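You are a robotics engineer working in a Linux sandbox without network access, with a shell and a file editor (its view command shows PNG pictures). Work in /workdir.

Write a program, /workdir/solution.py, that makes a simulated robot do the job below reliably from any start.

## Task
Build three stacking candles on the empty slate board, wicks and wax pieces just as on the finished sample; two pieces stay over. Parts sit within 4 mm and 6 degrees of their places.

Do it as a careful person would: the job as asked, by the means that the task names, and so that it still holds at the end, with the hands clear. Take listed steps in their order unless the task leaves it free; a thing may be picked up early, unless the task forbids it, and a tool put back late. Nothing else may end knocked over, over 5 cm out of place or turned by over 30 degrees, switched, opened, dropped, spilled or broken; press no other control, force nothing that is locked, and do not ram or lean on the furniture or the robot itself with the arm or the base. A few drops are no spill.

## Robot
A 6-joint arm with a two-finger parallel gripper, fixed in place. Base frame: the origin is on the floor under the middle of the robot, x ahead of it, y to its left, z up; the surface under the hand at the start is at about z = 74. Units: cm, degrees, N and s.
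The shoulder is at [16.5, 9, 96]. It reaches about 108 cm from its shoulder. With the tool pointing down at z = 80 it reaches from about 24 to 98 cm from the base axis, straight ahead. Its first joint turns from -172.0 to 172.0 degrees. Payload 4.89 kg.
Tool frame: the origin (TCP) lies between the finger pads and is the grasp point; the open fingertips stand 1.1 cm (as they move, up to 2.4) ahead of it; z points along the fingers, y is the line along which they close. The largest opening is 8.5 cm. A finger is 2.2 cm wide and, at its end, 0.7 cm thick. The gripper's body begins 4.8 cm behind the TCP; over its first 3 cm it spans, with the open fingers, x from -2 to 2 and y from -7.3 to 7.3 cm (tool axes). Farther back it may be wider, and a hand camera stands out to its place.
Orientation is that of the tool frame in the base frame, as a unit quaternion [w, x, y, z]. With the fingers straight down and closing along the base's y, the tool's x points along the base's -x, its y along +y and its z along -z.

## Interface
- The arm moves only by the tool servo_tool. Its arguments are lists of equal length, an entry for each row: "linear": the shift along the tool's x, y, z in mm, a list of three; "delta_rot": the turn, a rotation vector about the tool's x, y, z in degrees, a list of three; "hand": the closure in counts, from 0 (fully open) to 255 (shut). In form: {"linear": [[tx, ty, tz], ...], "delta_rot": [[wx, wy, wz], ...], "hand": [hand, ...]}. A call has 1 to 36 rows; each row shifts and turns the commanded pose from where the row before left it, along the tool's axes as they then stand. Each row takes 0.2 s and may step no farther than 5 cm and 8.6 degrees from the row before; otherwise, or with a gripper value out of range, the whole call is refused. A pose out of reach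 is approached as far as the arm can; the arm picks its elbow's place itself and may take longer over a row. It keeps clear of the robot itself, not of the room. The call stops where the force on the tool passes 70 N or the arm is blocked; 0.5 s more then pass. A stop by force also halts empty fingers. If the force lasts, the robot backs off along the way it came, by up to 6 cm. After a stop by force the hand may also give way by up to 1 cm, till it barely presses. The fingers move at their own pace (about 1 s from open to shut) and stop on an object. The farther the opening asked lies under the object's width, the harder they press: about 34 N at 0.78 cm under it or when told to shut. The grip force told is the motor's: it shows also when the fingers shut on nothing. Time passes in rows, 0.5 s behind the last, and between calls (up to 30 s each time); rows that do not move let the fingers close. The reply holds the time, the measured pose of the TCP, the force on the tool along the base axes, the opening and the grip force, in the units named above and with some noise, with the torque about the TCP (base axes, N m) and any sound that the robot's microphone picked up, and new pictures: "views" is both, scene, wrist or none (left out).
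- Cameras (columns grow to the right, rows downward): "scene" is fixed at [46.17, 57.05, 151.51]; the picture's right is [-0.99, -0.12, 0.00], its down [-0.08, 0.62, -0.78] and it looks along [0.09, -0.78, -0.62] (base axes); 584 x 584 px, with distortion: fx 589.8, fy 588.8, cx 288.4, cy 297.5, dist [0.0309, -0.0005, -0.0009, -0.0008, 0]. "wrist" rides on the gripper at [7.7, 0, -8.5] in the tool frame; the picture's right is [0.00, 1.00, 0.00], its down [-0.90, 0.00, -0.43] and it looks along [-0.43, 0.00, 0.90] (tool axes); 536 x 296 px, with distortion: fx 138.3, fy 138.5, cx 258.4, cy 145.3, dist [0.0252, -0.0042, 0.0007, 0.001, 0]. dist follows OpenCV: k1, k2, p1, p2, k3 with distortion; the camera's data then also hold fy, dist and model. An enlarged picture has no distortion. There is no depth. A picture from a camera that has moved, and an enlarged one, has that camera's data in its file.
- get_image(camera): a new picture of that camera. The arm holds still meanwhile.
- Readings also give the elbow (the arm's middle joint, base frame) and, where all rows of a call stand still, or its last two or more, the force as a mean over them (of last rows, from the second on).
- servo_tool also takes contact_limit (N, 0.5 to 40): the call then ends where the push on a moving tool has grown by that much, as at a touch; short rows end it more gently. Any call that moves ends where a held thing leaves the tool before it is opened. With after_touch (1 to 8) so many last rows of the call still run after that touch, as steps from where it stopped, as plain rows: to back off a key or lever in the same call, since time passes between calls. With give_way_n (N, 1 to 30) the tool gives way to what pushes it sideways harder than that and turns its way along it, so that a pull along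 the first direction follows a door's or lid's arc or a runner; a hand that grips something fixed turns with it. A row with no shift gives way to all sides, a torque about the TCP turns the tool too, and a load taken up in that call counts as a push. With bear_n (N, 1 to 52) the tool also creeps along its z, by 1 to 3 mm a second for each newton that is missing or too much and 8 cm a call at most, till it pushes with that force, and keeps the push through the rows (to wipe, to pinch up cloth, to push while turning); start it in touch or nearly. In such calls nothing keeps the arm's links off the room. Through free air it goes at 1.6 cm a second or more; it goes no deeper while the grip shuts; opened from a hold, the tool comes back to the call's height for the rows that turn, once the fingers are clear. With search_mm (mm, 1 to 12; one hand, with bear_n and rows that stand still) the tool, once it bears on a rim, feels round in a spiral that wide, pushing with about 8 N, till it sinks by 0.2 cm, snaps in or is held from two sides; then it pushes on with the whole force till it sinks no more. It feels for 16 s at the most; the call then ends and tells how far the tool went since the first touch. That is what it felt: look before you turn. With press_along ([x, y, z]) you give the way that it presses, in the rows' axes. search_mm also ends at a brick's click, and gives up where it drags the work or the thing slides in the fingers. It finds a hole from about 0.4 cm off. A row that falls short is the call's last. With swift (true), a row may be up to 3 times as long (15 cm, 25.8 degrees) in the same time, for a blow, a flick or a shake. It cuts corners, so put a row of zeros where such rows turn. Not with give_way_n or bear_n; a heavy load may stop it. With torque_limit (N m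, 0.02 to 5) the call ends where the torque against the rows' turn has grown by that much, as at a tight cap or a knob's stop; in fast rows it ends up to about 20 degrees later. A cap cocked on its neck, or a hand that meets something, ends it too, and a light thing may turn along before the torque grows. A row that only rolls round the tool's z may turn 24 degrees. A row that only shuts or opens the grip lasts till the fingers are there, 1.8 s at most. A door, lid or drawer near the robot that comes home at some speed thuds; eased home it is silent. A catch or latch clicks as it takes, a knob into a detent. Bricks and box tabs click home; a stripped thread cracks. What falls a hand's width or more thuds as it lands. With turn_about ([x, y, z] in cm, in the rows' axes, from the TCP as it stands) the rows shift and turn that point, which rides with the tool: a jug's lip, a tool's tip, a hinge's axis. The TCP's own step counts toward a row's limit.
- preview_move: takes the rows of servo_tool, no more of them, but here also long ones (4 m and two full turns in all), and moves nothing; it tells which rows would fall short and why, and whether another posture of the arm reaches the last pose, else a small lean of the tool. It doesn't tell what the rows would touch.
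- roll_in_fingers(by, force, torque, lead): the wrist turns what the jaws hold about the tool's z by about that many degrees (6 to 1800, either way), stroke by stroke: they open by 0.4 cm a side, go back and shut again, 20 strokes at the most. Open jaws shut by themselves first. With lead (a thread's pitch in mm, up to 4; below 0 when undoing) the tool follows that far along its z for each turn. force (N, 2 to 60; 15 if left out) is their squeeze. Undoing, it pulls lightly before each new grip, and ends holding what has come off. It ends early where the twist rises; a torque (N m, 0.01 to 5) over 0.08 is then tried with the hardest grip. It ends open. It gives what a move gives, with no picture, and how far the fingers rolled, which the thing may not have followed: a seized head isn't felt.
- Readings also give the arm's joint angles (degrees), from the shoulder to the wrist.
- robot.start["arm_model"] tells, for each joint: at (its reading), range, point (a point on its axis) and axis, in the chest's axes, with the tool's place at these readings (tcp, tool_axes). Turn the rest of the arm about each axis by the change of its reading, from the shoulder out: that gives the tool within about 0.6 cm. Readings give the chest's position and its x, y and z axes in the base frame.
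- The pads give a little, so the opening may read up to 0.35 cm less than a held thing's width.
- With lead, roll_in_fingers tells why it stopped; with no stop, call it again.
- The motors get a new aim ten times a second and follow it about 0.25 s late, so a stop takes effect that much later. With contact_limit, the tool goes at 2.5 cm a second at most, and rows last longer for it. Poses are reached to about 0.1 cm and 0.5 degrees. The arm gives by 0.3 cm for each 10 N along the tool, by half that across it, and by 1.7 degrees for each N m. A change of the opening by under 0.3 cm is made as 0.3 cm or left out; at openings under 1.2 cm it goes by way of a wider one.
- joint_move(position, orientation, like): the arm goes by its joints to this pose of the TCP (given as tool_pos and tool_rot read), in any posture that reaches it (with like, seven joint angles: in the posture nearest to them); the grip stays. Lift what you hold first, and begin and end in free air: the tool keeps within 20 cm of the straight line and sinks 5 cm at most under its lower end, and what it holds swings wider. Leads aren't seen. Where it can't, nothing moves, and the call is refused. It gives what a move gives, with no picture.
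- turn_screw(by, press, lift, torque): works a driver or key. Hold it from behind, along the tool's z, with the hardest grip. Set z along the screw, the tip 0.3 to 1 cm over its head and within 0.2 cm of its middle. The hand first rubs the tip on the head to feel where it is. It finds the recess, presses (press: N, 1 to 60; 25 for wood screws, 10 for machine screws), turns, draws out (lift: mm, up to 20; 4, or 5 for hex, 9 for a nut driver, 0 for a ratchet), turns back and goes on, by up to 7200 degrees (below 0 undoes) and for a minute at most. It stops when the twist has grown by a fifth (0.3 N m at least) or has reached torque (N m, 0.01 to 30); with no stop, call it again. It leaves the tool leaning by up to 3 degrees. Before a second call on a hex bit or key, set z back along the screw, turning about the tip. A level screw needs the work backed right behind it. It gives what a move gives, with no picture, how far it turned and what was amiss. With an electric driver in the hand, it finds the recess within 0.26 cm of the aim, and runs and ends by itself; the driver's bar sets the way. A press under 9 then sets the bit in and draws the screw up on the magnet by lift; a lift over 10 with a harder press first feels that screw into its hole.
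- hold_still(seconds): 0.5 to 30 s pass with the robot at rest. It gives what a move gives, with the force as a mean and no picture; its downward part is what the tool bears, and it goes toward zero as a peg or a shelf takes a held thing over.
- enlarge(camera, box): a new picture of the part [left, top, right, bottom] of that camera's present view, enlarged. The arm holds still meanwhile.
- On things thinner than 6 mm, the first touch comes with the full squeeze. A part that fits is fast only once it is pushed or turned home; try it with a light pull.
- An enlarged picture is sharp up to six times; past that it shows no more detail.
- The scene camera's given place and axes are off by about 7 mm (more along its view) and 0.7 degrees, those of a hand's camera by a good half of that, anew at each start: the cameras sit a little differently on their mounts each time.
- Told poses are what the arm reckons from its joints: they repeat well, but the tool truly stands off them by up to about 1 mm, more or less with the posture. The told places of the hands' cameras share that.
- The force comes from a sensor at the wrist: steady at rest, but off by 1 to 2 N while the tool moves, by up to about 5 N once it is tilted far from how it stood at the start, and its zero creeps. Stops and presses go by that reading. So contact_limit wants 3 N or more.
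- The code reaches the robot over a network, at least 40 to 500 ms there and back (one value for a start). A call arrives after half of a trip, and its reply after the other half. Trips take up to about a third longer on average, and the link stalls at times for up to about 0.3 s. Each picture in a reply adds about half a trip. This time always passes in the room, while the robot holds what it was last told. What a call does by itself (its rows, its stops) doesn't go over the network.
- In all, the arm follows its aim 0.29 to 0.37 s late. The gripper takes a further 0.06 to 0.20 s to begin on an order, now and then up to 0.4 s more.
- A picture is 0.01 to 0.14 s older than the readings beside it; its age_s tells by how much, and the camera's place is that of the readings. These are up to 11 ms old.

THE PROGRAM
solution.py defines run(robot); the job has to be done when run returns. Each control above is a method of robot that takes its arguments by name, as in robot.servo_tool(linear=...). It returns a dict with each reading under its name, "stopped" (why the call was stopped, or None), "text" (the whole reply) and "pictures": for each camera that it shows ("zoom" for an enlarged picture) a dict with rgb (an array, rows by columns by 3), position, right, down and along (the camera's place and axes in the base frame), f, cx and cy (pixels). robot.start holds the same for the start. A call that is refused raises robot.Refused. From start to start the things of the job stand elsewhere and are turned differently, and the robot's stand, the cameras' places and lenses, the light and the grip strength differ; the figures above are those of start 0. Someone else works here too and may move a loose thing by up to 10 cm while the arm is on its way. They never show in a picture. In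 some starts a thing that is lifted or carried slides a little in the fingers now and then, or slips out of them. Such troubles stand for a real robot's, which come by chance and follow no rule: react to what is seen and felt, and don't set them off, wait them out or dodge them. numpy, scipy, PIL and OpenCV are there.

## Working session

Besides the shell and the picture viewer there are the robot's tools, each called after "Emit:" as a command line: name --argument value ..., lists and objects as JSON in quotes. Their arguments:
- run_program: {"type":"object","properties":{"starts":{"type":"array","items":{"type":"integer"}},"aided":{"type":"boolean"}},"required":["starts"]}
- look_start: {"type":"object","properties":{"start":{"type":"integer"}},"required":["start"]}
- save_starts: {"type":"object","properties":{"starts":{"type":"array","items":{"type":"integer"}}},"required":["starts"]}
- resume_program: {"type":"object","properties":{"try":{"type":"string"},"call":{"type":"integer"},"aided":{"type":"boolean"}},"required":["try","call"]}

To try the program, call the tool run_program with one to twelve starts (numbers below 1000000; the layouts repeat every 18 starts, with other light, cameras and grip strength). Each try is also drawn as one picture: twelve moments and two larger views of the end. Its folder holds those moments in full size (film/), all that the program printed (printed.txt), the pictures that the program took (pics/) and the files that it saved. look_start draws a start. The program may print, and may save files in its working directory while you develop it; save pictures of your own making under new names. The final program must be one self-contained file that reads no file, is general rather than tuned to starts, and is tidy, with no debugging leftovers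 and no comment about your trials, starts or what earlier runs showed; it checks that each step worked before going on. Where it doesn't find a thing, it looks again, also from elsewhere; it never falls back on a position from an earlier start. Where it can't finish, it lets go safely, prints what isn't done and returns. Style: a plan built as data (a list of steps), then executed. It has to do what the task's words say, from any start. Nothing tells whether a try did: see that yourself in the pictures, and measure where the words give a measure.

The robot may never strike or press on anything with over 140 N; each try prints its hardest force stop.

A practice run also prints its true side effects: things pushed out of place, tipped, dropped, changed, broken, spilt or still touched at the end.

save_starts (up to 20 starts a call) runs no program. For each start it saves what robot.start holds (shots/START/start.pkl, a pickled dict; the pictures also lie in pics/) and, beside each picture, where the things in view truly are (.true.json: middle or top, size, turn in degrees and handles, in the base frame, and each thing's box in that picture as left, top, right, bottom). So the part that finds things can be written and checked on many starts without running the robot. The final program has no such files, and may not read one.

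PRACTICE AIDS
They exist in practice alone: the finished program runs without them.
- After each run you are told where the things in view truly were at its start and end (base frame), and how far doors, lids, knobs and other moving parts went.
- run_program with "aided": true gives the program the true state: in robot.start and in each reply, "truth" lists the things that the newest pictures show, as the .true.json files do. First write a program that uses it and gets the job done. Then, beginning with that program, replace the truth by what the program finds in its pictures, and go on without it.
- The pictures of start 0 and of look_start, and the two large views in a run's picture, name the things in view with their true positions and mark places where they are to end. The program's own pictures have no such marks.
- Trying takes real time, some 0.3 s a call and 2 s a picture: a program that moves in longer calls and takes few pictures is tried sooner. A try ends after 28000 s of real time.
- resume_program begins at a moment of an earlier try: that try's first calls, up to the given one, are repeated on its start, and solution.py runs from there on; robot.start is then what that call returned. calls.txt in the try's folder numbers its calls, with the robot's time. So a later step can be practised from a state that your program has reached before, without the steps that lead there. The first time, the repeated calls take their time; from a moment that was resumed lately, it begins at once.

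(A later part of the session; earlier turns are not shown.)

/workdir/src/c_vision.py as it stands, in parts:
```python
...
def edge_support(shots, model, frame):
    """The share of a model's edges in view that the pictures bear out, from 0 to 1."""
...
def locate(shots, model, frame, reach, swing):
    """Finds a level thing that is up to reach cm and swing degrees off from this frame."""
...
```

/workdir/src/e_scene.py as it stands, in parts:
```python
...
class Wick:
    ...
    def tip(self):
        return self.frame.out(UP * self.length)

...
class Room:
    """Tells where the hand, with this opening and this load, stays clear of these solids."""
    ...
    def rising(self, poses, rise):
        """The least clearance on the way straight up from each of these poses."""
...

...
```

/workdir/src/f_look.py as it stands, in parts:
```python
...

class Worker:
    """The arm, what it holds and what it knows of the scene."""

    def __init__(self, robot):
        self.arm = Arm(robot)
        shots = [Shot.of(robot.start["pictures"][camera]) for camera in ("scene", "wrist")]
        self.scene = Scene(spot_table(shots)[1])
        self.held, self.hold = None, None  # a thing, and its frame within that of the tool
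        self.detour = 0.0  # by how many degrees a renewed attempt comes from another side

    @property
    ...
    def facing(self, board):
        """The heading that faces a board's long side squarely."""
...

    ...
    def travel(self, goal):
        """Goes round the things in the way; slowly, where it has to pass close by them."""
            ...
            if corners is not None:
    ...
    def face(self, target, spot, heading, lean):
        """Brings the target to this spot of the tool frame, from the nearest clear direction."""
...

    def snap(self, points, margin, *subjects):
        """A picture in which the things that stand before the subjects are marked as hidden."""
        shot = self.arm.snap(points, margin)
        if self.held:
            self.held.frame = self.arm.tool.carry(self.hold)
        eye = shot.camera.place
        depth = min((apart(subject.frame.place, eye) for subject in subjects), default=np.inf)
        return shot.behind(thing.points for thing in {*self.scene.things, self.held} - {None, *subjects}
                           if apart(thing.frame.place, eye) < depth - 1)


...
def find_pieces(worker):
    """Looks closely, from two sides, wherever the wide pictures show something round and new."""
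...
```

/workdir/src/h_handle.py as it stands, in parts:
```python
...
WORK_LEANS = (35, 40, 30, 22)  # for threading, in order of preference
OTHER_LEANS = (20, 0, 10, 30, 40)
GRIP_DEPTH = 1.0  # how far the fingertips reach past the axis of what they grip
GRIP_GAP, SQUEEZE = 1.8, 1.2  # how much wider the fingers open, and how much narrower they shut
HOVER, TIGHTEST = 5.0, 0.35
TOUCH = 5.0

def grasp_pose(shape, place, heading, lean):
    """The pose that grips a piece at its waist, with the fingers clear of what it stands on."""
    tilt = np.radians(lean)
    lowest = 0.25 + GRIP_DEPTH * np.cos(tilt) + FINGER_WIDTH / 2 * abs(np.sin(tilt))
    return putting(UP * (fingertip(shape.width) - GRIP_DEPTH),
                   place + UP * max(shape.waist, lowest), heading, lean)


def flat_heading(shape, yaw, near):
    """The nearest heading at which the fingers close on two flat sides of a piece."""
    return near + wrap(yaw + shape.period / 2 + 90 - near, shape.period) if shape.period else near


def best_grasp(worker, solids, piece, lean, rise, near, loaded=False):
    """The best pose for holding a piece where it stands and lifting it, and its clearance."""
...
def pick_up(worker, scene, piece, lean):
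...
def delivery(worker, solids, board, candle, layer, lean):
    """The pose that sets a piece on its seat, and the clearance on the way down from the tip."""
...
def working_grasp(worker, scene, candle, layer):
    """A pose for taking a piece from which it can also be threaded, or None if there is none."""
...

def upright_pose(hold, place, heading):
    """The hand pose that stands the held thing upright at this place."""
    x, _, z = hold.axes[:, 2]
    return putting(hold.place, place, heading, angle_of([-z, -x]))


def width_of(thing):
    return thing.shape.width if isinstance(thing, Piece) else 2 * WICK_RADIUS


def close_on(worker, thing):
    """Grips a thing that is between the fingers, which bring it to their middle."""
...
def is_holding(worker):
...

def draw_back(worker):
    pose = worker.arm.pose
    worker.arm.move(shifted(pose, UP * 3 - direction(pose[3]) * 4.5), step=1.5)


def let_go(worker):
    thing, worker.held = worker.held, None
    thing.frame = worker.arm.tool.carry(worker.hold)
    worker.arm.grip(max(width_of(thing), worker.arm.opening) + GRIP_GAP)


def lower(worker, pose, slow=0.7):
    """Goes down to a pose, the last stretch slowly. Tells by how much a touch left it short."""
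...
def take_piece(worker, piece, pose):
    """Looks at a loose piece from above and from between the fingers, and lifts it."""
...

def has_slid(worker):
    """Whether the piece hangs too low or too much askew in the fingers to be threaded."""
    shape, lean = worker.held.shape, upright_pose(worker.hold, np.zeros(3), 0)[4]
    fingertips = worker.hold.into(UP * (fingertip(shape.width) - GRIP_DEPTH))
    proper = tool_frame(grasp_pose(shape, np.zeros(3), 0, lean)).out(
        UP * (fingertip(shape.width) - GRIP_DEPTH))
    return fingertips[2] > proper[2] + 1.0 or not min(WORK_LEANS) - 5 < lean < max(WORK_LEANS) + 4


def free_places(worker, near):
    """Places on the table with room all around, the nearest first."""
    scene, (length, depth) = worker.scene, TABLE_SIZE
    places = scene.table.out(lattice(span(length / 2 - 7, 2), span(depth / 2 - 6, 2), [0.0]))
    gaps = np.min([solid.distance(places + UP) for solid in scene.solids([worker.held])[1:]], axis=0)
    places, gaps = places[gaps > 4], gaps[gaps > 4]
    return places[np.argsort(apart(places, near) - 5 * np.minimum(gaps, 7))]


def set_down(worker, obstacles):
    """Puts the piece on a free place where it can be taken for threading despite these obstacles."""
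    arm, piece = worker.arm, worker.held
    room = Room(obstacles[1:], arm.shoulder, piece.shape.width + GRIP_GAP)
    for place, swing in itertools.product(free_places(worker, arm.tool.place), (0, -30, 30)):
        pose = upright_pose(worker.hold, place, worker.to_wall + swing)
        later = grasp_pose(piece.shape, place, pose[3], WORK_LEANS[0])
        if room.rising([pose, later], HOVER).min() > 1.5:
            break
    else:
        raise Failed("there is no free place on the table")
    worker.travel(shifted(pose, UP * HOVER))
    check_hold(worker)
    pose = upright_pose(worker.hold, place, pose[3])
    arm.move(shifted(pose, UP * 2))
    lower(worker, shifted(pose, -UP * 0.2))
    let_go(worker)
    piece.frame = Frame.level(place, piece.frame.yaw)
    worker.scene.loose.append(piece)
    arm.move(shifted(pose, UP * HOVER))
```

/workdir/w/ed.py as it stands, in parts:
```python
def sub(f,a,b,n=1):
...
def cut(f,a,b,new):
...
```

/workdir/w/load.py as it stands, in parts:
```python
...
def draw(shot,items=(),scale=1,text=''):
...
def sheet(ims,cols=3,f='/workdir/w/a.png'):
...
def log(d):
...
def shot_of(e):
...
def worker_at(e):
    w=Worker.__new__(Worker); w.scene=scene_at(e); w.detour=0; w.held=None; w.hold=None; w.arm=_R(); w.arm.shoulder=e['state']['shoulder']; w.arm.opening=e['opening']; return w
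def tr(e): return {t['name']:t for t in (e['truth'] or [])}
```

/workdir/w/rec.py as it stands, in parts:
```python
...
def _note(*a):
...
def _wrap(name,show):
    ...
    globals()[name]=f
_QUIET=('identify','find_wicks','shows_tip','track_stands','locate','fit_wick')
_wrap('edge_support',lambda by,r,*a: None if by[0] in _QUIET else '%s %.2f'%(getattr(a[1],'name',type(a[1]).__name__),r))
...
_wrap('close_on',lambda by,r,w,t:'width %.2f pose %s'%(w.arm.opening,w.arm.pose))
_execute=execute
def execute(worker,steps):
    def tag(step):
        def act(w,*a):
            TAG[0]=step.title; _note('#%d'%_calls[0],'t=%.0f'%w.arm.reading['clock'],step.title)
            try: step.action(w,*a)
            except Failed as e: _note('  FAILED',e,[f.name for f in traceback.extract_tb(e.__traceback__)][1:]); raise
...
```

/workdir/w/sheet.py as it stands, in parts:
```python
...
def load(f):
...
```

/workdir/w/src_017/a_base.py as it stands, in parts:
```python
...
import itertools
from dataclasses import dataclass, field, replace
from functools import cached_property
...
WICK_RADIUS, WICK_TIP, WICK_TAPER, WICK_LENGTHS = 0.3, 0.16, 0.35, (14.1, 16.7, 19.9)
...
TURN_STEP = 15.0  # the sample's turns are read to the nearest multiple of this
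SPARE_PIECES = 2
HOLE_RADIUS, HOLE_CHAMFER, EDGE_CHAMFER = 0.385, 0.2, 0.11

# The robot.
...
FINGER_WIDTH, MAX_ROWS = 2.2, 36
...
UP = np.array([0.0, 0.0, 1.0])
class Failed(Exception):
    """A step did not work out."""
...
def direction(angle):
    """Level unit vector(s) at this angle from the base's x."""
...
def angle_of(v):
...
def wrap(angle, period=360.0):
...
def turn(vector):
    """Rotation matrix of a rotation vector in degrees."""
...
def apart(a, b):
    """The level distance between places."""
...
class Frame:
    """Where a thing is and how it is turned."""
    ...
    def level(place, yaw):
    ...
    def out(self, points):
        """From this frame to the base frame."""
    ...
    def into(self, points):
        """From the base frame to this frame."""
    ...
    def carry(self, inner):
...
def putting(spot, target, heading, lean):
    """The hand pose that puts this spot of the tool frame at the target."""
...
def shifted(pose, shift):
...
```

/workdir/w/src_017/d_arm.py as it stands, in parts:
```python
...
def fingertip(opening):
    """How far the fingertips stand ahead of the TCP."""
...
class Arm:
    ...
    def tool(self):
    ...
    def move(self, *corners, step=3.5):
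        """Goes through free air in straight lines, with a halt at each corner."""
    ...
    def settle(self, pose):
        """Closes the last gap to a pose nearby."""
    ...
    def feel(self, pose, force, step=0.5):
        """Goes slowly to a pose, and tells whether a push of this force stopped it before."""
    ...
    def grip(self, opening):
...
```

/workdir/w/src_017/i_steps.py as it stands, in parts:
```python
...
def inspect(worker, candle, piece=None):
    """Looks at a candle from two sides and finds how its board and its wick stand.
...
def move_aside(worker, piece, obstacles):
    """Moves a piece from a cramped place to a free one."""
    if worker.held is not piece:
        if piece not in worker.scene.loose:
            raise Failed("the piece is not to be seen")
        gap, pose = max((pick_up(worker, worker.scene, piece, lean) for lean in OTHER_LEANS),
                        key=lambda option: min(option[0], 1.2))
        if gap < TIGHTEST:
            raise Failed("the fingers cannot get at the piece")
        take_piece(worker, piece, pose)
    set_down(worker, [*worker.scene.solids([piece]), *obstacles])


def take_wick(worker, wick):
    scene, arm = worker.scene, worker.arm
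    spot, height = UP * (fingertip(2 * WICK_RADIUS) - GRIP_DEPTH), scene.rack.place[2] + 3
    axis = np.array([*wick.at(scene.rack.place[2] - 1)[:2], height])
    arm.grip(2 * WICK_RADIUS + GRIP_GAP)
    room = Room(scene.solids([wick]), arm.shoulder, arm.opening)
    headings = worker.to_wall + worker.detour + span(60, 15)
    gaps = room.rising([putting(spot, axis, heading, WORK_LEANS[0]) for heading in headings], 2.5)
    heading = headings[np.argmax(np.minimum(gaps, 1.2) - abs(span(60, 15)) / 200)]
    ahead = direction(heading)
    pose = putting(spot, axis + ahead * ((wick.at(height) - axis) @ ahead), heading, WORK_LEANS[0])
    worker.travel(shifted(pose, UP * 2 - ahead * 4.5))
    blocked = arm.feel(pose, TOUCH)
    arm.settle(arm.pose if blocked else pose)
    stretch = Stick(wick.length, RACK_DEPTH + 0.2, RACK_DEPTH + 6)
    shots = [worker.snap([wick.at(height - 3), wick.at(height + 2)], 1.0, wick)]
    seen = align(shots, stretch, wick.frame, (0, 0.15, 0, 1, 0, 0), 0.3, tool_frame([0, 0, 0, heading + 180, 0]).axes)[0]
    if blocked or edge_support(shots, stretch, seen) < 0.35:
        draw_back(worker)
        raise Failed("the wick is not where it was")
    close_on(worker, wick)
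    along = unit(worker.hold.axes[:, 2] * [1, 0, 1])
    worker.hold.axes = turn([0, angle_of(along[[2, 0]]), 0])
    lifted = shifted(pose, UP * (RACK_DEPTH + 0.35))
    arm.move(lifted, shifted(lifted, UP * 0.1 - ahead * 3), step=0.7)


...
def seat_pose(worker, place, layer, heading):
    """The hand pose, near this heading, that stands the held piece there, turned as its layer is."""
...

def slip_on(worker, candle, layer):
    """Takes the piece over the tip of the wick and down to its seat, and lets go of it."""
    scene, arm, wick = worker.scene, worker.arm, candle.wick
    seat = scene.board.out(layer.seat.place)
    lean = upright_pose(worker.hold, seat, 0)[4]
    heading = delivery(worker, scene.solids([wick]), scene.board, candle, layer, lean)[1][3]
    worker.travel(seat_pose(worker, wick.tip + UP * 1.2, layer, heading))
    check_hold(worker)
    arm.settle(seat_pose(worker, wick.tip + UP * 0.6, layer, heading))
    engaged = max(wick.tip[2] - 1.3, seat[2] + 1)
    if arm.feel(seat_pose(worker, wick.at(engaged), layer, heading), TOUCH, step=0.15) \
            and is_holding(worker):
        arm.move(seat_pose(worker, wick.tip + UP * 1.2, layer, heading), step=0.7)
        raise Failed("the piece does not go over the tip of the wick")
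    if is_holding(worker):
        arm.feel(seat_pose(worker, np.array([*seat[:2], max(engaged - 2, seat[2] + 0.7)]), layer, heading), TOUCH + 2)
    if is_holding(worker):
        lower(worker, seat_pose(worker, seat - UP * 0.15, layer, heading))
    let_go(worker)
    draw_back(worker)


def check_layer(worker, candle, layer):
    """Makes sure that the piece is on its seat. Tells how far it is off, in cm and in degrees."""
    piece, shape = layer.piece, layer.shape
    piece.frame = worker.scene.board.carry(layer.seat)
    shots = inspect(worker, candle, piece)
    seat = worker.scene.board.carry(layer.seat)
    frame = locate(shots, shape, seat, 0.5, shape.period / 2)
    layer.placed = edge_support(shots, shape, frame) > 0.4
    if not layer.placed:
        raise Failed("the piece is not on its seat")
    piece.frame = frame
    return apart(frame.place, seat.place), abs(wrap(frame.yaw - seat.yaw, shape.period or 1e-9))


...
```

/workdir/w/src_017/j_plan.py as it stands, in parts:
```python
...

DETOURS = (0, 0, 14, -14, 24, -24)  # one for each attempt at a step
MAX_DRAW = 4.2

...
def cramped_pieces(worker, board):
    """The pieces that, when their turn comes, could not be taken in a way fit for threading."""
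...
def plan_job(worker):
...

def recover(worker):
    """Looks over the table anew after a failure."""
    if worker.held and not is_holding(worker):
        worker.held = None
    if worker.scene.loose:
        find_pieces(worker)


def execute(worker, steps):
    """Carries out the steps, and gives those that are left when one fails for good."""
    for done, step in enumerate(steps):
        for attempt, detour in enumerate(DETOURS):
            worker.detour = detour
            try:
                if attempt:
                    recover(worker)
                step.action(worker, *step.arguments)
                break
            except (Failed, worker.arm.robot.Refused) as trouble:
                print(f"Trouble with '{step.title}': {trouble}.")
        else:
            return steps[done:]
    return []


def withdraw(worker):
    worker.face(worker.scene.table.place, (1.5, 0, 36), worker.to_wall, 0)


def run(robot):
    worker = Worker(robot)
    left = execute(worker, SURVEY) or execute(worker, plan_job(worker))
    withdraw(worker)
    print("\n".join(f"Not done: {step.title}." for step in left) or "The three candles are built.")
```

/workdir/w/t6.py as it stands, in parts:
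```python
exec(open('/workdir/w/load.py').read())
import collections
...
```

```bash
cd /workdir && python - <<'E'
exec(open('w/ed.py').read())
cut('h_handle.py','def grasp_pose(','def flat_heading','''def pinch_spot(width):
    """The point of the tool frame that lies on the axis of a gripped thing."""
    return UP * (fingertip(width) - GRIP_DEPTH)


def grip_height(shape, lean):
    """A piece is gripped at its waist, but with the fingers clear of what it stands on."""
    lean = np.radians(lean)
    return max(shape.waist, 0.25 + GRIP_DEPTH * np.cos(lean) + FINGER_WIDTH / 2 * abs(np.sin(lean)))


def grasp_pose(shape, place, heading, lean):
    return putting(pinch_spot(shape.width), place + UP * grip_height(shape, lean), heading, lean)


''')
cut('h_handle.py','def upright_pose(','def width_of','''def upright_lean(hold):
    x, _, z = hold.axes[:, 2]
    return angle_of([-z, -x])


def upright_pose(hold, place, heading):
    """The hand pose that stands the held thing upright at this place."""
    return putting(hold.place, place, heading, upright_lean(hold))


''')
cut('h_handle.py','def has_slid(','def free_places','''def has_slid(worker):
    """Whether the piece hangs too low or too much askew in the fingers to be threaded."""
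    shape, lean = worker.held.shape, upright_lean(worker.hold)
    drop = worker.hold.into(pinch_spot(shape.width))[2] - grip_height(shape, lean)
    return drop > 1.0 or not min(WORK_LEANS) - 4 < lean < max(WORK_LEANS) + 4


''')
cut('h_handle.py','def set_down(',None,'''def set_down(worker, obstacles=()):
    """Puts the piece on a free place where it can be taken for threading despite these obstacles."""
    arm, piece = worker.arm, worker.held
    room = Room([*worker.scene.solids([piece])[1:], *obstacles], arm.shoulder,
                piece.shape.width + GRIP_GAP)

    def standing(place, heading):
        return putting(worker.hold.place, place, heading, min(upright_lean(worker.hold), 44))

    for place, swing in itertools.product(free_places(worker, arm.tool.place), (0, -30, 30)):
        heading = worker.to_wall + swing
        later = grasp_pose(piece.shape, place, heading, WORK_LEANS[0])
        if room.rising([standing(place, heading), later], HOVER).min() > 1.5:
            break
    else:
        raise Failed("there is no free place on the table")
    worker.travel(standing(place + UP * HOVER, heading))
    with suppress(Failed):
        check_hold(worker)
    arm.move(standing(place + UP * 3, heading))
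    lower(worker, standing(place - UP * 0.2, heading))
    let_go(worker)
    piece.frame = Frame.level(place, piece.frame.yaw)
    worker.scene.loose.append(piece)
    arm.move(shifted(arm.pose, UP * HOVER))
''')
sub('a_base.py','from dataclasses','from contextlib import suppress\nfrom dataclasses')
sub('i_steps.py','set_down(worker, [*worker.scene.solids([piece]), *obstacles])','set_down(worker, obstacles)')
sub('i_steps.py','spot, height = UP * (fingertip(2 * WICK_RADIUS) - GRIP_DEPTH),','spot, height = pinch_spot(2 * WICK_RADIUS),')
cut('i_steps.py','def slip_on(','def check_layer','''def seat_piece(worker, layer, heading):
    """Takes a piece that is on its wick down to its seat, and lets go of it."""
    pose = seat_pose(worker, worker.scene.board.out(layer.seat.place - UP * 0.15), layer, heading)
    for _ in range(3):
        if not is_holding(worker) or lower(worker, pose) < 1.2:
            break
    let_go(worker)
    draw_back(worker)


def slip_on(worker, candle, layer):
    """Brings the piece before the tip of the wick, checks the hold, and threads it."""
    scene, arm, wick = worker.scene, worker.arm, candle.wick
    seat, solids = scene.board.out(layer.seat.place), scene.solids([wick, layer.piece])
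    heading = delivery(worker, solids, scene.board, candle, layer, upright_lean(worker.hold))[1][3]
    before = wick.tip + UP * 0.9 - direction(heading) * (layer.shape.radius + 1.8)

    def at(place):
        return seat_pose(worker, place, layer, heading)

    worker.travel(at(before))
    check_hold(worker)
    if has_slid(worker):
        raise Failed("the piece has slid in the fingers")
    arm.move(at(before))
    blocked = arm.feel(at(wick.tip + UP * 0.6), TOUCH + 2)
    engaged = max(wick.tip[2] - 1.3, seat[2] + 1)
    if not blocked:
        arm.settle(at(wick.tip + UP * 0.6))
        blocked = arm.feel(at(wick.at(engaged)), TOUCH, step=0.15)
    if blocked and is_holding(worker):
        arm.move(at(wick.tip + UP * 0.6), at(before), step=0.7)
        raise Failed("the piece does not go over the tip of the wick")
    if is_holding(worker):
        arm.feel(at(np.array([*seat[:2], max(engaged - 2, seat[2] + 0.7)])), TOUCH + 2)
    seat_piece(worker, layer, heading)


def reseat(worker, layer):
    """Takes hold of a piece that sits off or turned on its wick, and sets it right."""
    scene, arm, piece = worker.scene, worker.arm, layer.piece
    gap, pose = max((best_grasp(worker, scene.solids([piece]), piece, lean, 0.5,
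                                worker.facing(scene.board)) for lean in WORK_LEANS[:2]),
                    key=lambda option: min(option[0], 1.0))
    if gap < TIGHTEST:
        raise Failed("the fingers cannot get at the piece")
    arm.grip(piece.shape.width + GRIP_GAP)
    worker.travel(drawn_back(pose))
    if arm.feel(pose, TOUCH + 2):
        draw_back(worker)
        raise Failed("the fingers met something on the way to the piece")
    close_on(worker, piece)
    arm.feel(shifted(pose, UP * 0.5), TOUCH + 2, step=0.2)
    above = worker.scene.board.out(layer.seat.place + UP * 0.5)
    arm.feel(seat_pose(worker, above, layer, pose[3]), TOUCH + 2, step=0.2)
    seat_piece(worker, layer, pose[3])


''')
cut('h_handle.py','def draw_back(','def let_go','''def drawn_back(pose):
    return shifted(pose, UP * 3 - direction(pose[3]) * 4.5)


def draw_back(worker):
    worker.arm.move(drawn_back(worker.arm.pose), step=1.5)


''')
cut('i_steps.py','def check_layer',None,'''def misfit_of(worker, candle, layer):
    """Makes sure that the piece is on its seat. Tells how far it is off, as a share of the limits."""
    piece, shape = layer.piece, layer.shape
    piece.frame = worker.scene.board.carry(layer.seat)
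    shots = inspect(worker, candle, piece)
    seat = worker.scene.board.carry(layer.seat)
    frame = locate(shots, shape, seat, 0.5, shape.period / 2)
    layer.placed = edge_support(shots, shape, frame) > 0.4
    if not layer.placed:
        raise Failed("the piece is not on its seat")
    piece.frame = frame
    turned = abs(wrap(frame.yaw - seat.yaw, shape.period)) if shape.period else 0
    return max(apart(frame.place, seat.place) / PLACE_LIMIT, turned / TURN_LIMIT)


def thread(worker, candle, layer):
    scene, piece = worker.scene, layer.piece
    if piece in scene.loose:
        if worker.attempt:
            inspect(worker, candle)
        pose = working_grasp(worker, scene, candle, layer)
        if pose is None:
            move_aside(worker, piece, [])
            pose = working_grasp(worker, scene, candle, layer)
        if pose is None:
            raise Failed("there is no room for the hand")
        take_piece(worker, piece, pose)
        slip_on(worker, candle, layer)
    for allowed in (0.8, 1.0):
        if misfit_of(worker, candle, layer) < allowed:
            return
        reseat(worker, layer)
    raise Failed("the piece does not sit right")
''')
sub('a_base.py','SPARE_PIECES = 2\n','SPARE_PIECES = 2\nPLACE_LIMIT, TURN_LIMIT = 0.4, 6.0  # how far a piece may be off\n')
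sub('f_look.py','''        self.detour = 0.0  # by how many degrees a renewed attempt comes from another side
''','''        self.attempt = 0  # how often the present step has failed

    @property
    def detour(self):
        return DETOURS[self.attempt]
''')
sub('f_look.py','''class Worker:''','''DETOURS = (0, 0, 14, -14, 24, -24)  # by how many degrees each attempt comes from another side


class Worker:''')
sub('j_plan.py','DETOURS = (0, 0, 14, -14, 24, -24)  # one for each attempt at a step\n','')
sub('j_plan.py','''        for attempt, detour in enumerate(DETOURS):
            worker.detour = detour
            try:
                if attempt:''','''        for worker.attempt in range(len(DETOURS)):
            try:
                if worker.attempt:''')
cut('j_plan.py','def recover(','def execute','''def free_hand(worker):
    """Sets down a piece that is still in the hand."""
    worker.arm.pause()
    if not is_holding(worker):
        worker.held = None
    if isinstance(worker.held, Piece):
        set_down(worker)


def recover(worker):
    """Looks over the table anew after a failure."""
    free_hand(worker)
    if worker.scene.loose:
        find_pieces(worker)


''')
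cut('j_plan.py','def withdraw(','def run','''def withdraw(worker):
    """Leaves the hand empty, and clear of the work."""
    worker.attempt = 0
    with suppress(Failed, worker.arm.robot.Refused):
        free_hand(worker)
    with suppress(Failed, worker.arm.robot.Refused):
        worker.face(worker.scene.table.place, (1.5, 0, 36), worker.to_wall, 0)


''')
sub('d_arm.py','''    def snap(''','''    def pause(self):
        self.reading = self.robot.hold_still(seconds=0.6)

    def snap(''')
sub('i_steps.py','''    if worker.held is not piece:
        if piece not in worker.scene.loose:
            raise Failed("the piece is not to be seen")
        gap, pose = max((pick_up(worker, worker.scene, piece, lean) for lean in OTHER_LEANS),
                        key=lambda option: min(option[0], 1.2))
        if gap < TIGHTEST:
            raise Failed("the fingers cannot get at the piece")
        take_piece(worker, piece, pose)
''','''    if piece not in worker.scene.loose:
        raise Failed("the piece is not to be seen")
    gap, pose = max((pick_up(worker, worker.scene, piece, lean) for lean in OTHER_LEANS),
                    key=lambda option: min(option[0], 1.2))
    if gap < TIGHTEST:
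        raise Failed("the fingers cannot get at the piece")
    take_piece(worker, piece, pose)
''')
s=open('w/load.py').read().replace('w.detour=0','w.attempt=0'); open('w/load.py','w').write(s)
s=open('w/rec.py').read().replace("_QUIET=('identify',","_QUIET=('fitted','identify',")
s=s.replace("_execute=execute","""_wrap('misfit_of',lambda by,r,*a:'%.2f'%r)
_ch=check_hold
def check_hold(w):
    f=w.arm.tool.carry(w.hold); _ch(w); g=w.held.frame; h=UP*w.held.shape.height/2
    _note('    check_hold pic',len(_log)-1,w.held.shape.name,(g.out(h)-f.out(h))@turn(UP*w.arm.pose[3]),'lean %.1f'%upright_lean(w.hold))
_execute=execute""")
s=s.replace("_note('#%d'%_calls[0],'t=%.0f'%w.arm.reading['clock'],step.title)","_note('#%d'%_calls[0],'t=%.0f'%w.arm.reading['clock'],step.title,'(attempt %d)'%w.attempt if w.attempt else '')")
open('w/rec.py','w').write(s)
E
cat > w/t7.py <<'E'
exec(open('/workdir/w/load.py').read())
for d in sys.argv[1:]:
    L=log(d); e=[e for e in L if e['state']['candles']][0]; w=worker_at(e); t=time.time()
    print(d,[s.title for s in plan_job(w)][:-17],'%.1f'%(time.time()-t))
E
python w/t7.py 017_start{0,1,2,3,4,5}; w/build.sh w/rec.py
```

```text
017_start0 ['move a drum to a free place', 'move a ball to a free place'] 4.6
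017_start1 ['move a ball to a free place'] 6.3
017_start2 ['move a drum to a free place'] 5.3
017_start3 ['move a cube to a free place', 'move a drum to a free place'] 2.3
017_start4 ['move a drum to a free place', 'move a cone to a free place'] 2.3
017_start5 ['draw the board out from the sill'] 2.5
1977 solution.py
```

Emit:
run_program --starts '[1,4,6,7,8,9]' --aided true

```text
start 1: the program ran to its end; ended at 1340 s after 640 calls; force stops 0; side effects: none; picture: runs/018_start1/film.png
truly, at the start (base frame, cm): slate candle board middle [60.3, -54.6, 75.2], turned -135.0 degrees; short wooden wick middle [75.2, -40.8, 81.9], turned -140.0 degrees; blue wax disc middle [25.0, -86.3, 74.8], turned -79.0 degrees; cream wax cube middle [60.0, -40.7, 75.7], turned -84.0 degrees; red ribbed wax drum middle [80.4, -52.3, 75.4], turned -6.0 degrees; yellow wax cone middle [29.3, -63.7, 75.8], turned -132.0 degrees; long wooden wick middle [78.5, -44.1, 84.7], turned -140.0 degrees; green wax cube middle [86.5, -35.8, 75.7], turned 107.0 degrees; cream wax ball middle [36.8, -73.8, 75.9], turned 53.0 degrees; yellow ribbed wax drum middle [39.6, -49.2, 75.4], turned -159.0 degrees; blue wax cube middle [88.9, -17.3, 75.7], turned 39.0 degrees; pink wax ball middle [61.2, -71.4, 75.9], turned 162.0 degrees; medium wooden wick middle [72.0, -37.0, 83.2], turned -140.0 degrees; purple ribbed wax drum middle [23.7, -73.4, 75.4], turned 153.0 degrees; yellow wax disc middle [74.6, -21.5, 74.8], turned -25.0 degrees; green wax ball middle [64.6, -33.6, 75.9], turned 11.0 degrees
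truly, at the end (base frame, cm): slate candle board middle [56.6, -55.6, 75.2], turned -135.0 degrees; blue wax disc middle [63.3, -48.8, 77.2], turned -80.0 degrees; cream wax cube middle [63.2, -48.8, 79.7], turned -90.0 degrees; red ribbed wax drum middle [63.3, -48.8, 82.8], turned -15.0 degrees; yellow wax cone middle [63.3, -48.8, 86.0], turned -124.0 degrees; green wax cube middle [56.6, -55.6, 78.1], turned 90.0 degrees; cream wax ball middle [56.6, -55.6, 81.7], turned 54.0 degrees; yellow ribbed wax drum middle [56.5, -55.5, 85.0], turned -165.0 degrees; blue wax cube middle [56.5, -55.5, 88.1], turned 0.0 degrees; pink wax ball middle [56.6, -55.6, 91.7], turned 63.0 degrees; medium wooden wick middle [49.8, -62.2, 83.3], turned -142.0 degrees; yellow wax disc middle [49.8, -62.2, 80.0], turned -10.0 degrees; green wax ball middle [49.8, -62.2, 82.7], turned 11.0 degrees; cream wax hexagon middle [49.9, -62.3, 85.7], turned -15.0 degrees; red wax cone middle [49.7, -62.2, 88.6], turned -109.0 degrees; blue wax ball middle [50.8, -45.1, 75.9], turned -135.0 degrees
Trouble with 'stand the wick of candle 3': the board is not where it was.
The three candles are built.

start 4: the program ran to its end; ended at 1023 s after 626 calls; force stops 0; side effects: none; picture: runs/018_start4/film.png
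truly, at the start (base frame, cm): slate candle board middle [64.1, -35.6, 75.2], turned -133.0 degrees; short wooden wick middle [78.1, -21.9, 81.9], turned -142.0 degrees; blue wax disc middle [36.5, -50.3, 74.8], turned -54.0 degrees; cream wax cube middle [66.1, -12.7, 75.7], turned -144.0 degrees; red ribbed wax drum middle [92.5, -26.6, 75.4], turned -47.0 degrees; yellow wax cone middle [27.7, -56.7, 75.8], turned -170.0 degrees; long wooden wick middle [81.3, -25.4, 84.7], turned -142.0 degrees; green wax cube middle [73.5, -4.2, 75.7], turned -141.0 degrees; cream wax ball middle [48.9, -49.0, 75.9], turned 40.0 degrees; yellow ribbed wax drum middle [78.1, -36.7, 75.4], turned 143.0 degrees; blue wax cube middle [88.2, 8.8, 75.7], turned -141.0 degrees; pink wax ball middle [60.2, -22.0, 75.9], turned -49.0 degrees; medium wooden wick middle [75.1, -18.0, 83.2], turned -142.0 degrees; purple ribbed wax drum middle [42.7, -45.3, 75.4], turned 64.0 degrees; yellow wax disc middle [97.1, -4.6, 74.8], turned 23.0 degrees; green wax ball middle [86.1, -4.9, 75.9], turned 44.0 degrees
truly, at the end (base frame, cm): slate candle board middle [64.1, -35.6, 75.2], turned -133.0 degrees; blue wax disc middle [70.6, -28.6, 77.2], turned -67.0 degrees; cream wax cube middle [70.6, -28.6, 79.7], turned -178.0 degrees; red ribbed wax drum middle [70.7, -28.7, 82.8], turned -43.0 degrees; yellow wax cone middle [70.6, -28.6, 86.0], turned -169.0 degrees; green wax cube middle [64.0, -35.5, 78.1], turned -178.0 degrees; cream wax ball middle [64.1, -35.5, 81.7], turned 37.0 degrees; yellow ribbed wax drum middle [64.1, -35.6, 85.0], turned 137.0 degrees; blue wax cube middle [64.1, -35.6, 88.1], turned -178.0 degrees; pink wax ball middle [64.2, -35.5, 91.7], turned -32.0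 degrees; medium wooden wick middle [57.6, -42.4, 83.2], turned -141.0 degrees; purple ribbed wax drum middle [57.6, -42.4, 77.8], turned 77.0 degrees; yellow wax disc middle [57.5, -42.4, 80.0], turned 26.0 degrees; green wax ball middle [57.6, -42.4, 82.7], turned 39.0 degrees; cream wax hexagon middle [57.6, -42.5, 85.7], turned 107.0 degrees; red wax cone middle [57.5, -42.4, 88.6], turned 123.0 degrees
The three candles are built.

start 6: the program ran to its end; ended at 1050 s after 629 calls; force stops 0; side effects: none; picture: runs/018_start6/film.png
truly, at the start (base frame, cm): slate candle board middle [54.0, -41.2, 75.2], turned -135.0 degrees; short wooden wick middle [61.1, -21.4, 81.9], turned -136.0 degrees; blue wax disc middle [36.0, -51.7, 74.8], turned -163.0 degrees; cream wax cube middle [73.9, -28.2, 75.7], turned 108.0 degrees; red ribbed wax drum middle [68.4, -43.3, 75.4], turned 126.0 degrees; yellow wax cone middle [24.3, -44.9, 75.8], turned -117.0 degrees; long wooden wick middle [64.7, -24.5, 84.7], turned -136.0 degrees; green wax cube middle [74.6, -4.1, 75.7], turned 115.0 degrees; cream wax ball middle [23.2, -65.9, 75.9], turned 145.0 degrees; yellow ribbed wax drum middle [50.1, -26.2, 75.4], turned -91.0 degrees; blue wax cube middle [88.5, -6.0, 75.7], turned -57.0 degrees; pink wax ball middle [61.4, -51.1, 75.9], turned 69.0 degrees; medium wooden wick middle [57.6, -17.8, 83.2], turned -136.0 degrees; purple ribbed wax drum middle [24.2, -55.2, 75.4], turned 9.0 degrees; yellow wax disc middle [81.7, -18.9, 74.8], turned 128.0 degrees; green wax ball middle [89.5, -16.6, 75.9], turned 130.0 degrees
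truly, at the end (base frame, cm): slate candle board middle [54.0, -41.2, 75.2], turned -135.0 degrees; blue wax disc middle [60.6, -34.4, 77.2], turned 151.0 degrees; cream wax cube middle [60.7, -34.4, 79.7], turned 91.0 degrees; red ribbed wax drum middle [60.6, -34.4, 82.8], turned 106.0 degrees; yellow wax cone middle [60.6, -34.3, 86.0], turned -117.0 degrees; long wooden wick middle [54.0, -41.2, 84.9], turned -134.0 degrees; green wax cube middle [54.0, -41.1, 78.1], turned 90.0 degrees; cream wax ball middle [54.0, -41.1, 81.7], turned 146.0 degrees; yellow ribbed wax drum middle [53.9, -41.1, 85.0], turned -75.0 degrees; blue wax cube middle [53.9, -41.2, 88.1], turned -90.0 degrees; pink wax ball middle [54.0, -41.2, 91.7], turned 69.0 degrees; medium wooden wick middle [47.2, -47.9, 83.3], turned -134.0 degrees; purple ribbed wax drum middle [47.2, -47.8, 77.8], turned 15.0 degrees; yellow wax disc middle [47.2, -47.8, 80.0], turned 142.0 degrees; green wax ball middle [47.2, -47.9, 82.7], turned 130.0 degrees; cream wax hexagon middle [47.3, -47.8, 85.7], turned -135.0 degrees
The three candles are built.

start 7: the program ran to its end; ended at 453 s after 240 calls; force stops 0; side effects: none; picture: runs/018_start7/film.png
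truly, at the start (base frame, cm): slate candle board middle [49.7, -37.0, 75.2], turned -135.0 degrees; short wooden wick middle [67.3, -26.0, 81.9], turned -133.0 degrees; blue wax disc middle [52.9, -51.1, 74.8], turned -173.0 degrees; cream wax cube middle [81.4, -0.7, 75.7], turned -45.0 degrees; red ribbed wax drum middle [54.4, -18.3, 75.4], turned 7.0 degrees; yellow wax cone middle [47.8, -24.8, 75.8], turned -50.0 degrees; long wooden wick middle [71.1, -28.8, 84.7], turned -133.0 degrees; green wax cube middle [74.4, 7.7, 75.7], turned -97.0 degrees; cream wax ball middle [34.8, -50.5, 75.9], turned -133.0 degrees; yellow ribbed wax drum middle [29.5, -37.1, 75.4], turned -179.0 degrees; blue wax cube middle [83.0, -21.1, 75.7], turned -134.0 degrees; pink wax ball middle [42.2, -21.1, 75.9], turned 128.0 degrees; medium wooden wick middle [63.7, -22.6, 83.2], turned -133.0 degrees; purple ribbed wax drum middle [8.4, -60.8, 75.4], turned 71.0 degrees; yellow wax disc middle [72.4, -4.7, 74.8], turned 43.0 degrees; green wax ball middle [76.4, -17.9, 75.9], turned -164.0 degrees
truly, at the end (base frame, cm): slate candle board middle [49.7, -37.0, 75.2], turned -135.0 degrees; short wooden wick middle [67.3, -26.0, 81.9], turned -133.0 degrees; blue wax disc middle [29.3, -56.4, 74.8], turned -143.0 degrees; cream wax cube middle [81.4, -0.7, 75.7], turned -45.0 degrees; red ribbed wax drum middle [54.4, -18.3, 75.4], turned 7.0 degrees; yellow wax cone middle [47.8, -24.8, 75.8], turned -50.0 degrees; long wooden wick middle [71.1, -28.8, 84.7], turned -133.0 degrees; green wax cube middle [74.4, 7.7, 75.7], turned -97.0 degrees; cream wax ball middle [34.8, -50.5, 75.9], turned -133.0 degrees; yellow ribbed wax drum middle [29.5, -37.1, 75.4], turned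 -179.0 degrees; blue wax cube middle [83.0, -21.1, 75.7], turned -134.0 degrees; pink wax ball middle [42.2, -21.1, 75.9], turned 128.0 degrees; medium wooden wick middle [63.7, -22.6, 83.2], turned -133.0 degrees; purple ribbed wax drum middle [8.4, -60.8, 75.4], turned 71.0 degrees; yellow wax disc middle [72.4, -4.7, 74.8], turned 43.0 degrees; green wax ball middle [76.4, -17.9, 75.9], turned -164.0 degrees
Trouble with 'move a cube to a free place': the fingers cannot get at the piece.
Trouble with 'move a cube to a free place': the fingers cannot get at the piece.
Trouble with 'move a cube to a free place': the fingers cannot get at the piece.
Trouble with 'move a cube to a free place': the fingers cannot get at the piece.
Trouble with 'move a cube to a free place': the fingers cannot get at the piece.
Trouble with 'move a cube to a free place': the fingers cannot get at the piece.
Not done: move a cube to a free place.
Not done: stand the wick of candle 3.
Not done: stand the wick of candle 1.
Not done: stand the wick of candle 2.
Not done: put the disc, piece 1, on candle 1.
Not done: put the cube, piece 2, on candle 1.
Not done: put the drum, piece 3, on candle 1.
Not done: put the cone, piece 4, on candle 1.
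Not done: put the cube, piece 1, on candle 2.
Not done: put the ball, piece 2, on candle 2.
Not done: put the drum, piece 3, on candle 2.
Not done: put the cube, piece 4, on candle 2.
Not done: put the ball, piece 5, on candle 2.
Not done: put the drum, piece 1, on candle 3.
Not done: put the disc, piece 2, on candle 3.
Not done: put the ball, piece 3, on candle 3.
Not done: put the hexagon, piece 4, on candle 3.
Not done: put the cone, piece 5, on candle 3.

start 8: the program ran to its end; ended at 1325 s after 666 calls; force stops 0; side effects: none; picture: runs/018_start8/film.png
truly, at the start (base frame, cm): slate candle board middle [61.8, -56.0, 75.2], turned -132.0 degrees; short wooden wick middle [71.2, -36.0, 81.9], turned -132.0 degrees; blue wax disc middle [25.2, -77.9, 74.8], turned 58.0 degrees; cream wax cube middle [62.3, -38.0, 75.7], turned 133.0 degrees; red ribbed wax drum middle [92.7, -31.3, 75.4], turned 144.0 degrees; yellow wax cone middle [28.1, -68.5, 75.8], turned -3.0 degrees; long wooden wick middle [75.0, -38.8, 84.7], turned -132.0 degrees; green wax cube middle [84.1, -37.8, 75.7], turned 44.0 degrees; cream wax ball middle [38.4, -54.6, 75.9], turned -146.0 degrees; yellow ribbed wax drum middle [55.2, -35.1, 75.4], turned 97.0 degrees; blue wax cube middle [80.8, -16.7, 75.7], turned -33.0 degrees; pink wax ball middle [78.0, -56.0, 75.9], turned -173.0 degrees; medium wooden wick middle [67.5, -32.7, 83.2], turned -132.0 degrees; purple ribbed wax drum middle [18.9, -72.2, 75.4], turned -143.0 degrees; yellow wax disc middle [82.0, -47.6, 74.8], turned 18.0 degrees; green wax ball middle [72.1, -20.2, 75.9], turned -26.0 degrees
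truly, at the end (base frame, cm): slate candle board middle [61.8, -56.0, 75.2], turned -132.0 degrees; blue wax disc middle [68.1, -48.8, 77.2], turned 76.0 degrees; cream wax cube middle [68.2, -48.8, 79.7], turned 93.0 degrees; red ribbed wax drum middle [68.2, -48.9, 82.8], turned 167.0 degrees; yellow wax cone middle [68.1, -48.8, 86.0], turned -29.0 degrees; green wax cube middle [61.8, -55.9, 78.1], turned 3.0 degrees; cream wax ball middle [61.8, -55.9, 81.7], turned -144.0 degrees; yellow ribbed wax drum middle [61.8, -55.9, 85.0], turned 77.0 degrees; blue wax cube middle [61.8, -55.9, 88.1], turned 3.0 degrees; pink wax ball middle [61.9, -56.0, 91.7], turned -171.0 degrees; medium wooden wick middle [55.5, -63.1, 83.2], turned -128.0 degrees; purple ribbed wax drum middle [55.4, -63.1, 77.8], turned -132.0 degrees; yellow wax disc middle [55.4, -63.0, 80.0], turned 6.0 degrees; green wax ball middle [55.4, -63.1, 82.7], turned -23.0 degrees; cream wax hexagon middle [55.5, -63.1, 85.7], turned 48.0 degrees; red wax cone middle [55.4, -63.0, 88.6], turned 167.0 degrees
Trouble with 'put the drum, piece 1, on candle 3': the piece does not go over the tip of the wick.
The three candles are built.

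start 9: the program ran to its end; ended at 1167 s after 669 calls; force stops 0; side effects: none; picture: runs/018_start9/film.png
truly, at the start (base frame, cm): slate candle board middle [56.8, -50.4, 75.2], turned 39.0 degrees; short wooden wick middle [67.0, -31.3, 81.9], turned -131.0 degrees; blue wax disc middle [33.8, -56.2, 74.8], turned 82.0 degrees; cream wax cube middle [53.0, -25.4, 75.7], turned 94.0 degrees; red ribbed wax drum middle [50.9, -34.4, 75.4], turned 145.0 degrees; yellow wax cone middle [21.2, -55.2, 75.8], turned -117.0 degrees; long wooden wick middle [70.8, -34.1, 84.7], turned -131.0 degrees; green wax cube middle [76.0, -40.6, 75.7], turned -70.0 degrees; cream wax ball middle [25.5, -73.0, 75.9], turned 38.0 degrees; yellow ribbed wax drum middle [29.4, -43.9, 75.4], turned -61.0 degrees; blue wax cube middle [92.4, -17.0, 75.7], turned 170.0 degrees; pink wax ball middle [65.3, -18.2, 75.9], turned -82.0 degrees; medium wooden wick middle [63.2, -28.1, 83.2], turned -131.0 degrees; purple ribbed wax drum middle [29.6, -63.3, 75.4], turned 26.0 degrees; yellow wax disc middle [81.2, -21.3, 74.8], turned -108.0 degrees; green wax ball middle [74.5, -11.0, 75.9], turned -121.0 degrees
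truly, at the end (base frame, cm): slate candle board middle [56.8, -50.4, 75.2], turned 39.0 degrees; blue wax disc middle [49.3, -56.3, 77.2], turned 80.0 degrees; cream wax cube middle [49.2, -56.3, 79.7], turned 84.0 degrees; red ribbed wax drum middle [49.3, -56.2, 82.8], turned 159.0 degrees; yellow wax cone middle [49.2, -56.1, 86.0], turned -124.0 degrees; green wax cube middle [56.7, -50.3, 78.1], turned -96.0 degrees; cream wax ball middle [56.6, -50.3, 81.7], turned 47.0 degrees; yellow ribbed wax drum middle [56.7, -50.3, 85.0], turned -81.0 degrees; blue wax cube middle [56.6, -50.3, 88.1], turned 174.0 degrees; pink wax ball middle [56.6, -50.3, 91.7], turned -88.0 degrees; medium wooden wick middle [64.0, -44.3, 83.3], turned -136.0 degrees; purple ribbed wax drum middle [64.1, -44.4, 77.8], turned 9.0 degrees; yellow wax disc middle [64.0, -44.2, 80.0], turned -128.0 degrees; green wax ball middle [64.0, -44.3, 82.7], turned -126.0 degrees; cream wax hexagon middle [64.0, -44.3, 85.7], turned 39.0 degrees; red wax cone middle [64.0, -44.2, 88.6], turned -68.0 degrees
Trouble with 'put the disc, piece 1, on candle 1': the piece is not where it was.
Trouble with 'put the cube, piece 1, on candle 2': the piece does not go over the tip of the wick.
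The three candles are built.
```

```bash
cd /workdir && for s in 8 9; do grep -n -B12 -A6 "FAILED the piece does not go" runs/018_start$s/notes.txt | cut -c1-230; done; grep -h check_hold runs/018_start{1,4,6,8,9}/notes.txt | awk '{gsub(/[\[\]]/," "); if ($6>0.2||$6<-0.2||$8>0.15||$8<-0.15||$10>37.5||$10<32.5) print}' | head -40; grep -h "^    misfit" runs/018_start*/notes.txt | awk '{print $NF}' | sort -n | tail -12 | tr '\n' ' '
```

```text
196-    edge_support inspect pic 159 Stick 0.90
197-    locate misfit_of pic 159 ball [ 0.11 -0.16  0.  ] rot [0. 0. 0.]
198-    edge_support misfit_of pic 159 ball 0.75
199-    misfit_of thread pic 159 0.48
200-#469 t=922 put the drum, piece 1, on candle 3 
201-    locate take_piece pic 160 drum [-0.02 -0.01  0.  ] rot [0.  0.  0.1]
202-    edge_support take_piece pic 160 drum 0.80
203-    align take_piece pic 161 drum [ 0.03 -0.01 -0.02] rot [ 0.   0.  -0.3]
204-    edge_support take_piece pic 161 drum 0.64
205-    close_on take_piece pic 161 width 4.04 pose [ 18.34 -71.8   76.67 -37.63  35.  ]
206-    check_hold pic 162 drum [-0.09  0.02  0.04] lean 33.0
207-  #485 ['follow', 'feel', 'slip_on', 'thread'] STOP stopped in row 8: the force on the tool changed by as much as was asked; the commanded pose now lies on the ro [54.29, -63.23, 94.27] [-2.3, -0.5, 0.8] 4.04 []
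208:  FAILED the piece does not go over the tip of the wick ['thread', 'slip_on']
209-    check_hold pic 163 drum [-0.06  0.01  0.02] lean 33.1
210-  #492 ['follow', 'feel', 'lower', 'f'] STOP stopped in row 8: the force on the tool changed by as much as was asked; the commanded pose now lies on the ro [44.47, -53.98, 76.77] [-3.0, -0.7, 0.0] 4.04 []
211-    lower set_down pic 163 short 0.32
212-#512 t=1012 put the drum, piece 1, on candle 3 (attempt 1)
213-    align inspect pic 174 Lines [-0.11  0.08  0.  ] rot [0. 0. 0.]
214-    edge_support inspect pic 174 Lines 0.65
120-    edge_support inspect pic 137 Stick 0.67
121-    locate misfit_of pic 137 cone [-0.06  0.12  0.  ] rot [0. 0. 0.]
122-    edge_support misfit_of pic 137 cone 0.65
123-    misfit_of thread pic 137 0.34
124-#337 t=552 put the cube, piece 1, on candle 2 
125-    locate take_piece pic 138 cube [-0.01 -0.1   0.  ] rot [ 0.   0.  -0.5]
126-    edge_support take_piece pic 138 cube 0.73
127-    align take_piece pic 139 cube [ 0.04 -0.02 -0.04] rot [0.  0.  0.2]
128-    edge_support take_piece pic 139 cube 0.73
129-    close_on take_piece pic 139 width 3.47 pose [ 75.34 -40.22  76.77 -25.22  34.77]
130-    check_hold pic 140 cube [-0.02  0.04  0.01] lean 34.6
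131-  #351 ['follow', 'feel', 'slip_on', 'thread'] STOP stopped in row 7: the force on the tool changed by as much as was asked; the commanded pose now lies on the ro [55.7, -49.17, 97.51] [-1.5, 1.0, 0.8] 3.47 []
132:  FAILED the piece does not go over the tip of the wick ['thread', 'slip_on']
133-    check_hold pic 141 cube [ 0.01 -0.   -0.  ] lean 34.7
134-  #358 ['follow', 'feel', 'lower', 'f'] STOP stopped in row 8: the force on the tool changed by as much as was asked; the commanded pose now lies on the ro [52.25, -37.89, 76.81] [-1.7, 0.6, 0.6] 3.47 []
135-    lower set_down pic 141 short 0.20
136-#380 t=633 put the cube, piece 1, on candle 2 (attempt 1)
137-    align inspect pic 154 Lines [0.06 0.03 0.  ] rot [0.  0.  0.1]
138-    edge_support inspect pic 154 Lines 0.65
    check_hold pic 78 ball  -0.    0.02  0.    lean 30.1
    check_hold pic 109 disc  0.13 0.02 0.01  lean 35.1
    check_hold pic 116 cube  -0.01  0.03 -0.    lean 33.9
    check_hold pic 123 drum  0.02 0.03 0.05  lean 34.3
    check_hold pic 130 cone  -0.01  0.03 -0.01  lean 34.5
    check_hold pic 137 cube  -0.02  0.04  0.02  lean 34.8
    check_hold pic 144 ball  -0.02  0.03  0.01  lean 35.1
    check_hold pic 151 drum  0.01 0.03 0.06  lean 33.7
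    check_hold pic 158 cube  -0.02  0.02  0.01  lean 34.6
    check_hold pic 165 ball  -0.01  0.03  0.01  lean 34.9
    check_hold pic 172 drum  -0.07  0.02  0.05  lean 33.2
    check_hold pic 179 disc  0.05 0.02 0.03  lean 35.1
    check_hold pic 186 ball   0.15  0.02 -0.01  lean 34.9
    check_hold pic 193 hexagon  -0.02  0.04  0.01  lean 34.7
    check_hold pic 200 cone   0.02  0.04 -0.01  lean 35.4
    check_hold pic 78 drum   0.04  0.06 -0.01  lean 18.7
    check_hold pic 81 cone  0.03 0.06 0.02  lean 20.3
    check_hold pic 102 disc   0.13  0.05 -0.    lean 34.8
    check_hold pic 109 cube   0.01  0.03 -0.    lean 35.2
    check_hold pic 116 drum  -0.18  0.02  0.04  lean 38.1
    check_hold pic 123 cone  0.08 0.06 0.01  lean 34.2
    check_hold pic 130 cube  -0.01  0.04  0.07  lean 34.6
    check_hold pic 137 ball  -0.01  0.07 -0.    lean 34.9
    check_hold pic 144 drum  -0.22  0.04 -0.09  lean 31.6
    check_hold pic 151 cube   0.03  0.04 -0.    lean 34.9
    check_hold pic 158 ball   0.04  0.02 -0.03  lean 34.7
    check_hold pic 165 drum  -0.17  0.03  0.11  lean 33.0
    check_hold pic 172 disc  0.03 0.04 0.02  lean 35.0
    check_hold pic 179 ball  -0.14  0.08  0.06  lean 34.4
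    check_hold pic 186 hexagon  -0.    0.04 -0.    lean 34.8
    check_hold pic 193 cone  0.01 0.05 0.05  lean 33.7
    check_hold pic 79 drum  -0.05  0.02  0.06  lean 29.0
    check_hold pic 82 ball  -0.06  0.03  0.02  lean 30.0
    check_hold pic 103 disc   0.11  0.02 -0.    lean 35.2
    check_hold pic 110 cube  -0.06  0.02  0.01  lean 35.0
    check_hold pic 117 drum  -0.    0.02  0.04  lean 34.0
    check_hold pic 124 cone  -0.01  0.02 -0.01  lean 34.8
    check_hold pic 131 cube  -0.02  0.01  0.01  lean 34.9
    check_hold pic 138 ball  -0.01  0.01  0.    lean 34.8
    check_hold pic 145 drum  -0.05  0.    0.08  lean 33.6
0.28 0.28 0.30 0.31 0.31 0.33 0.33 0.33 0.34 0.36 0.46 0.48 
```

```bash
cd /workdir && cat > w/t8.py <<'E'
exec(open('/workdir/w/load.py').read())
L=log('018_start7'); e=L[-1]; w=worker_at(e); sc=w.scene
print('table',sc.table.place,sc.table.yaw,'board',sc.table.into(sc.board.place),'sample',sc.table.into(sc.sample.place),sc.sample.yaw-sc.table.yaw,'rack',sc.table.into(sc.rack.place))
for p in sc.loose: print(p.shape.name,p.frame.place,sc.table.into(p.frame.place),'%.0f'%wrap(p.frame.yaw-sc.table.yaw,90))
for p in cramped_pieces(w,sc.board):
    print('cramped',p.shape.name,p.frame.place)
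    for lean in (-30,-20,-10,0,10,20,30,40,45): print('  ',lean,pick_up(w,sc,p,lean))
sheet([draw(shot_of(x)) for x in L[-5:]],3)
E
python w/t8.py
```

```text
table [ 48.7  -36.85  74.  ] -134.98767934869258 board [-0.64  0.78  2.31] sample [39.13  8.54  2.4 ] -11.121175847901611 rack [-20.86   5.13   3.  ]
cone [ 23.46 -45.96  74.  ] [ 24.29 -11.41   0.  ] 45
ball [ 40.21 -27.44  74.  ] [ -0.66 -12.66   0.  ] 45
cone [ 47.8  -24.83  74.  ] [-7.86 -9.13  0.  ] 45
ball [ 76.31 -17.85  74.  ] [-32.96   6.09   0.  ] 45
drum [ 29.51 -37.07  74.  ] [ 13.72 -13.42   0.  ] -44
disc [ 29.23 -56.33  74.  ] [27.54 -0.    0.  ] -15
drum [  8.39 -60.78  74.  ] [ 45.42 -11.6    0.  ] -33
drum [ 54.41 -18.3   74.  ] [-17.15  -9.08   0.  ] -38
disc [ 67.05 -13.25  74.  ] [-29.67  -3.7    0.  ] 45
hexagon [ 22.06 -56.83  74.  ] [32.97 -4.72  0.  ] -21
ball [ 34.92 -50.45  74.  ] [19.36 -0.14  0.  ] 45
cube [ 82.92 -21.03  74.  ] [-35.38  13.01   0.  ] 1
ball [ 42.2  -21.14  74.  ] [ -6.52 -15.7    0.  ] 45
disc [72.32 -4.69 74.  ] [-39.45  -6.03   0.  ] 45
cube [81.31 -0.72 74.  ] [-48.61  -2.48   0.  ] -0Traceback (most recent call last):
  File "/workdir/w/t8.py", line 5, in <module>
    for p in cramped_pieces(w,sc.board):
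             ~~~~~~~~~~~~~~^^^^^^^^^^^^
  File "/workdir/src/j_plan.py", line 40, in cramped_pieces
    scene.loose.remove(layer.piece)
    ~~~~~~~~~~~~~~~~~~^^^^^^^^^^^^^
ValueError: list.remove(x): x not in list
```

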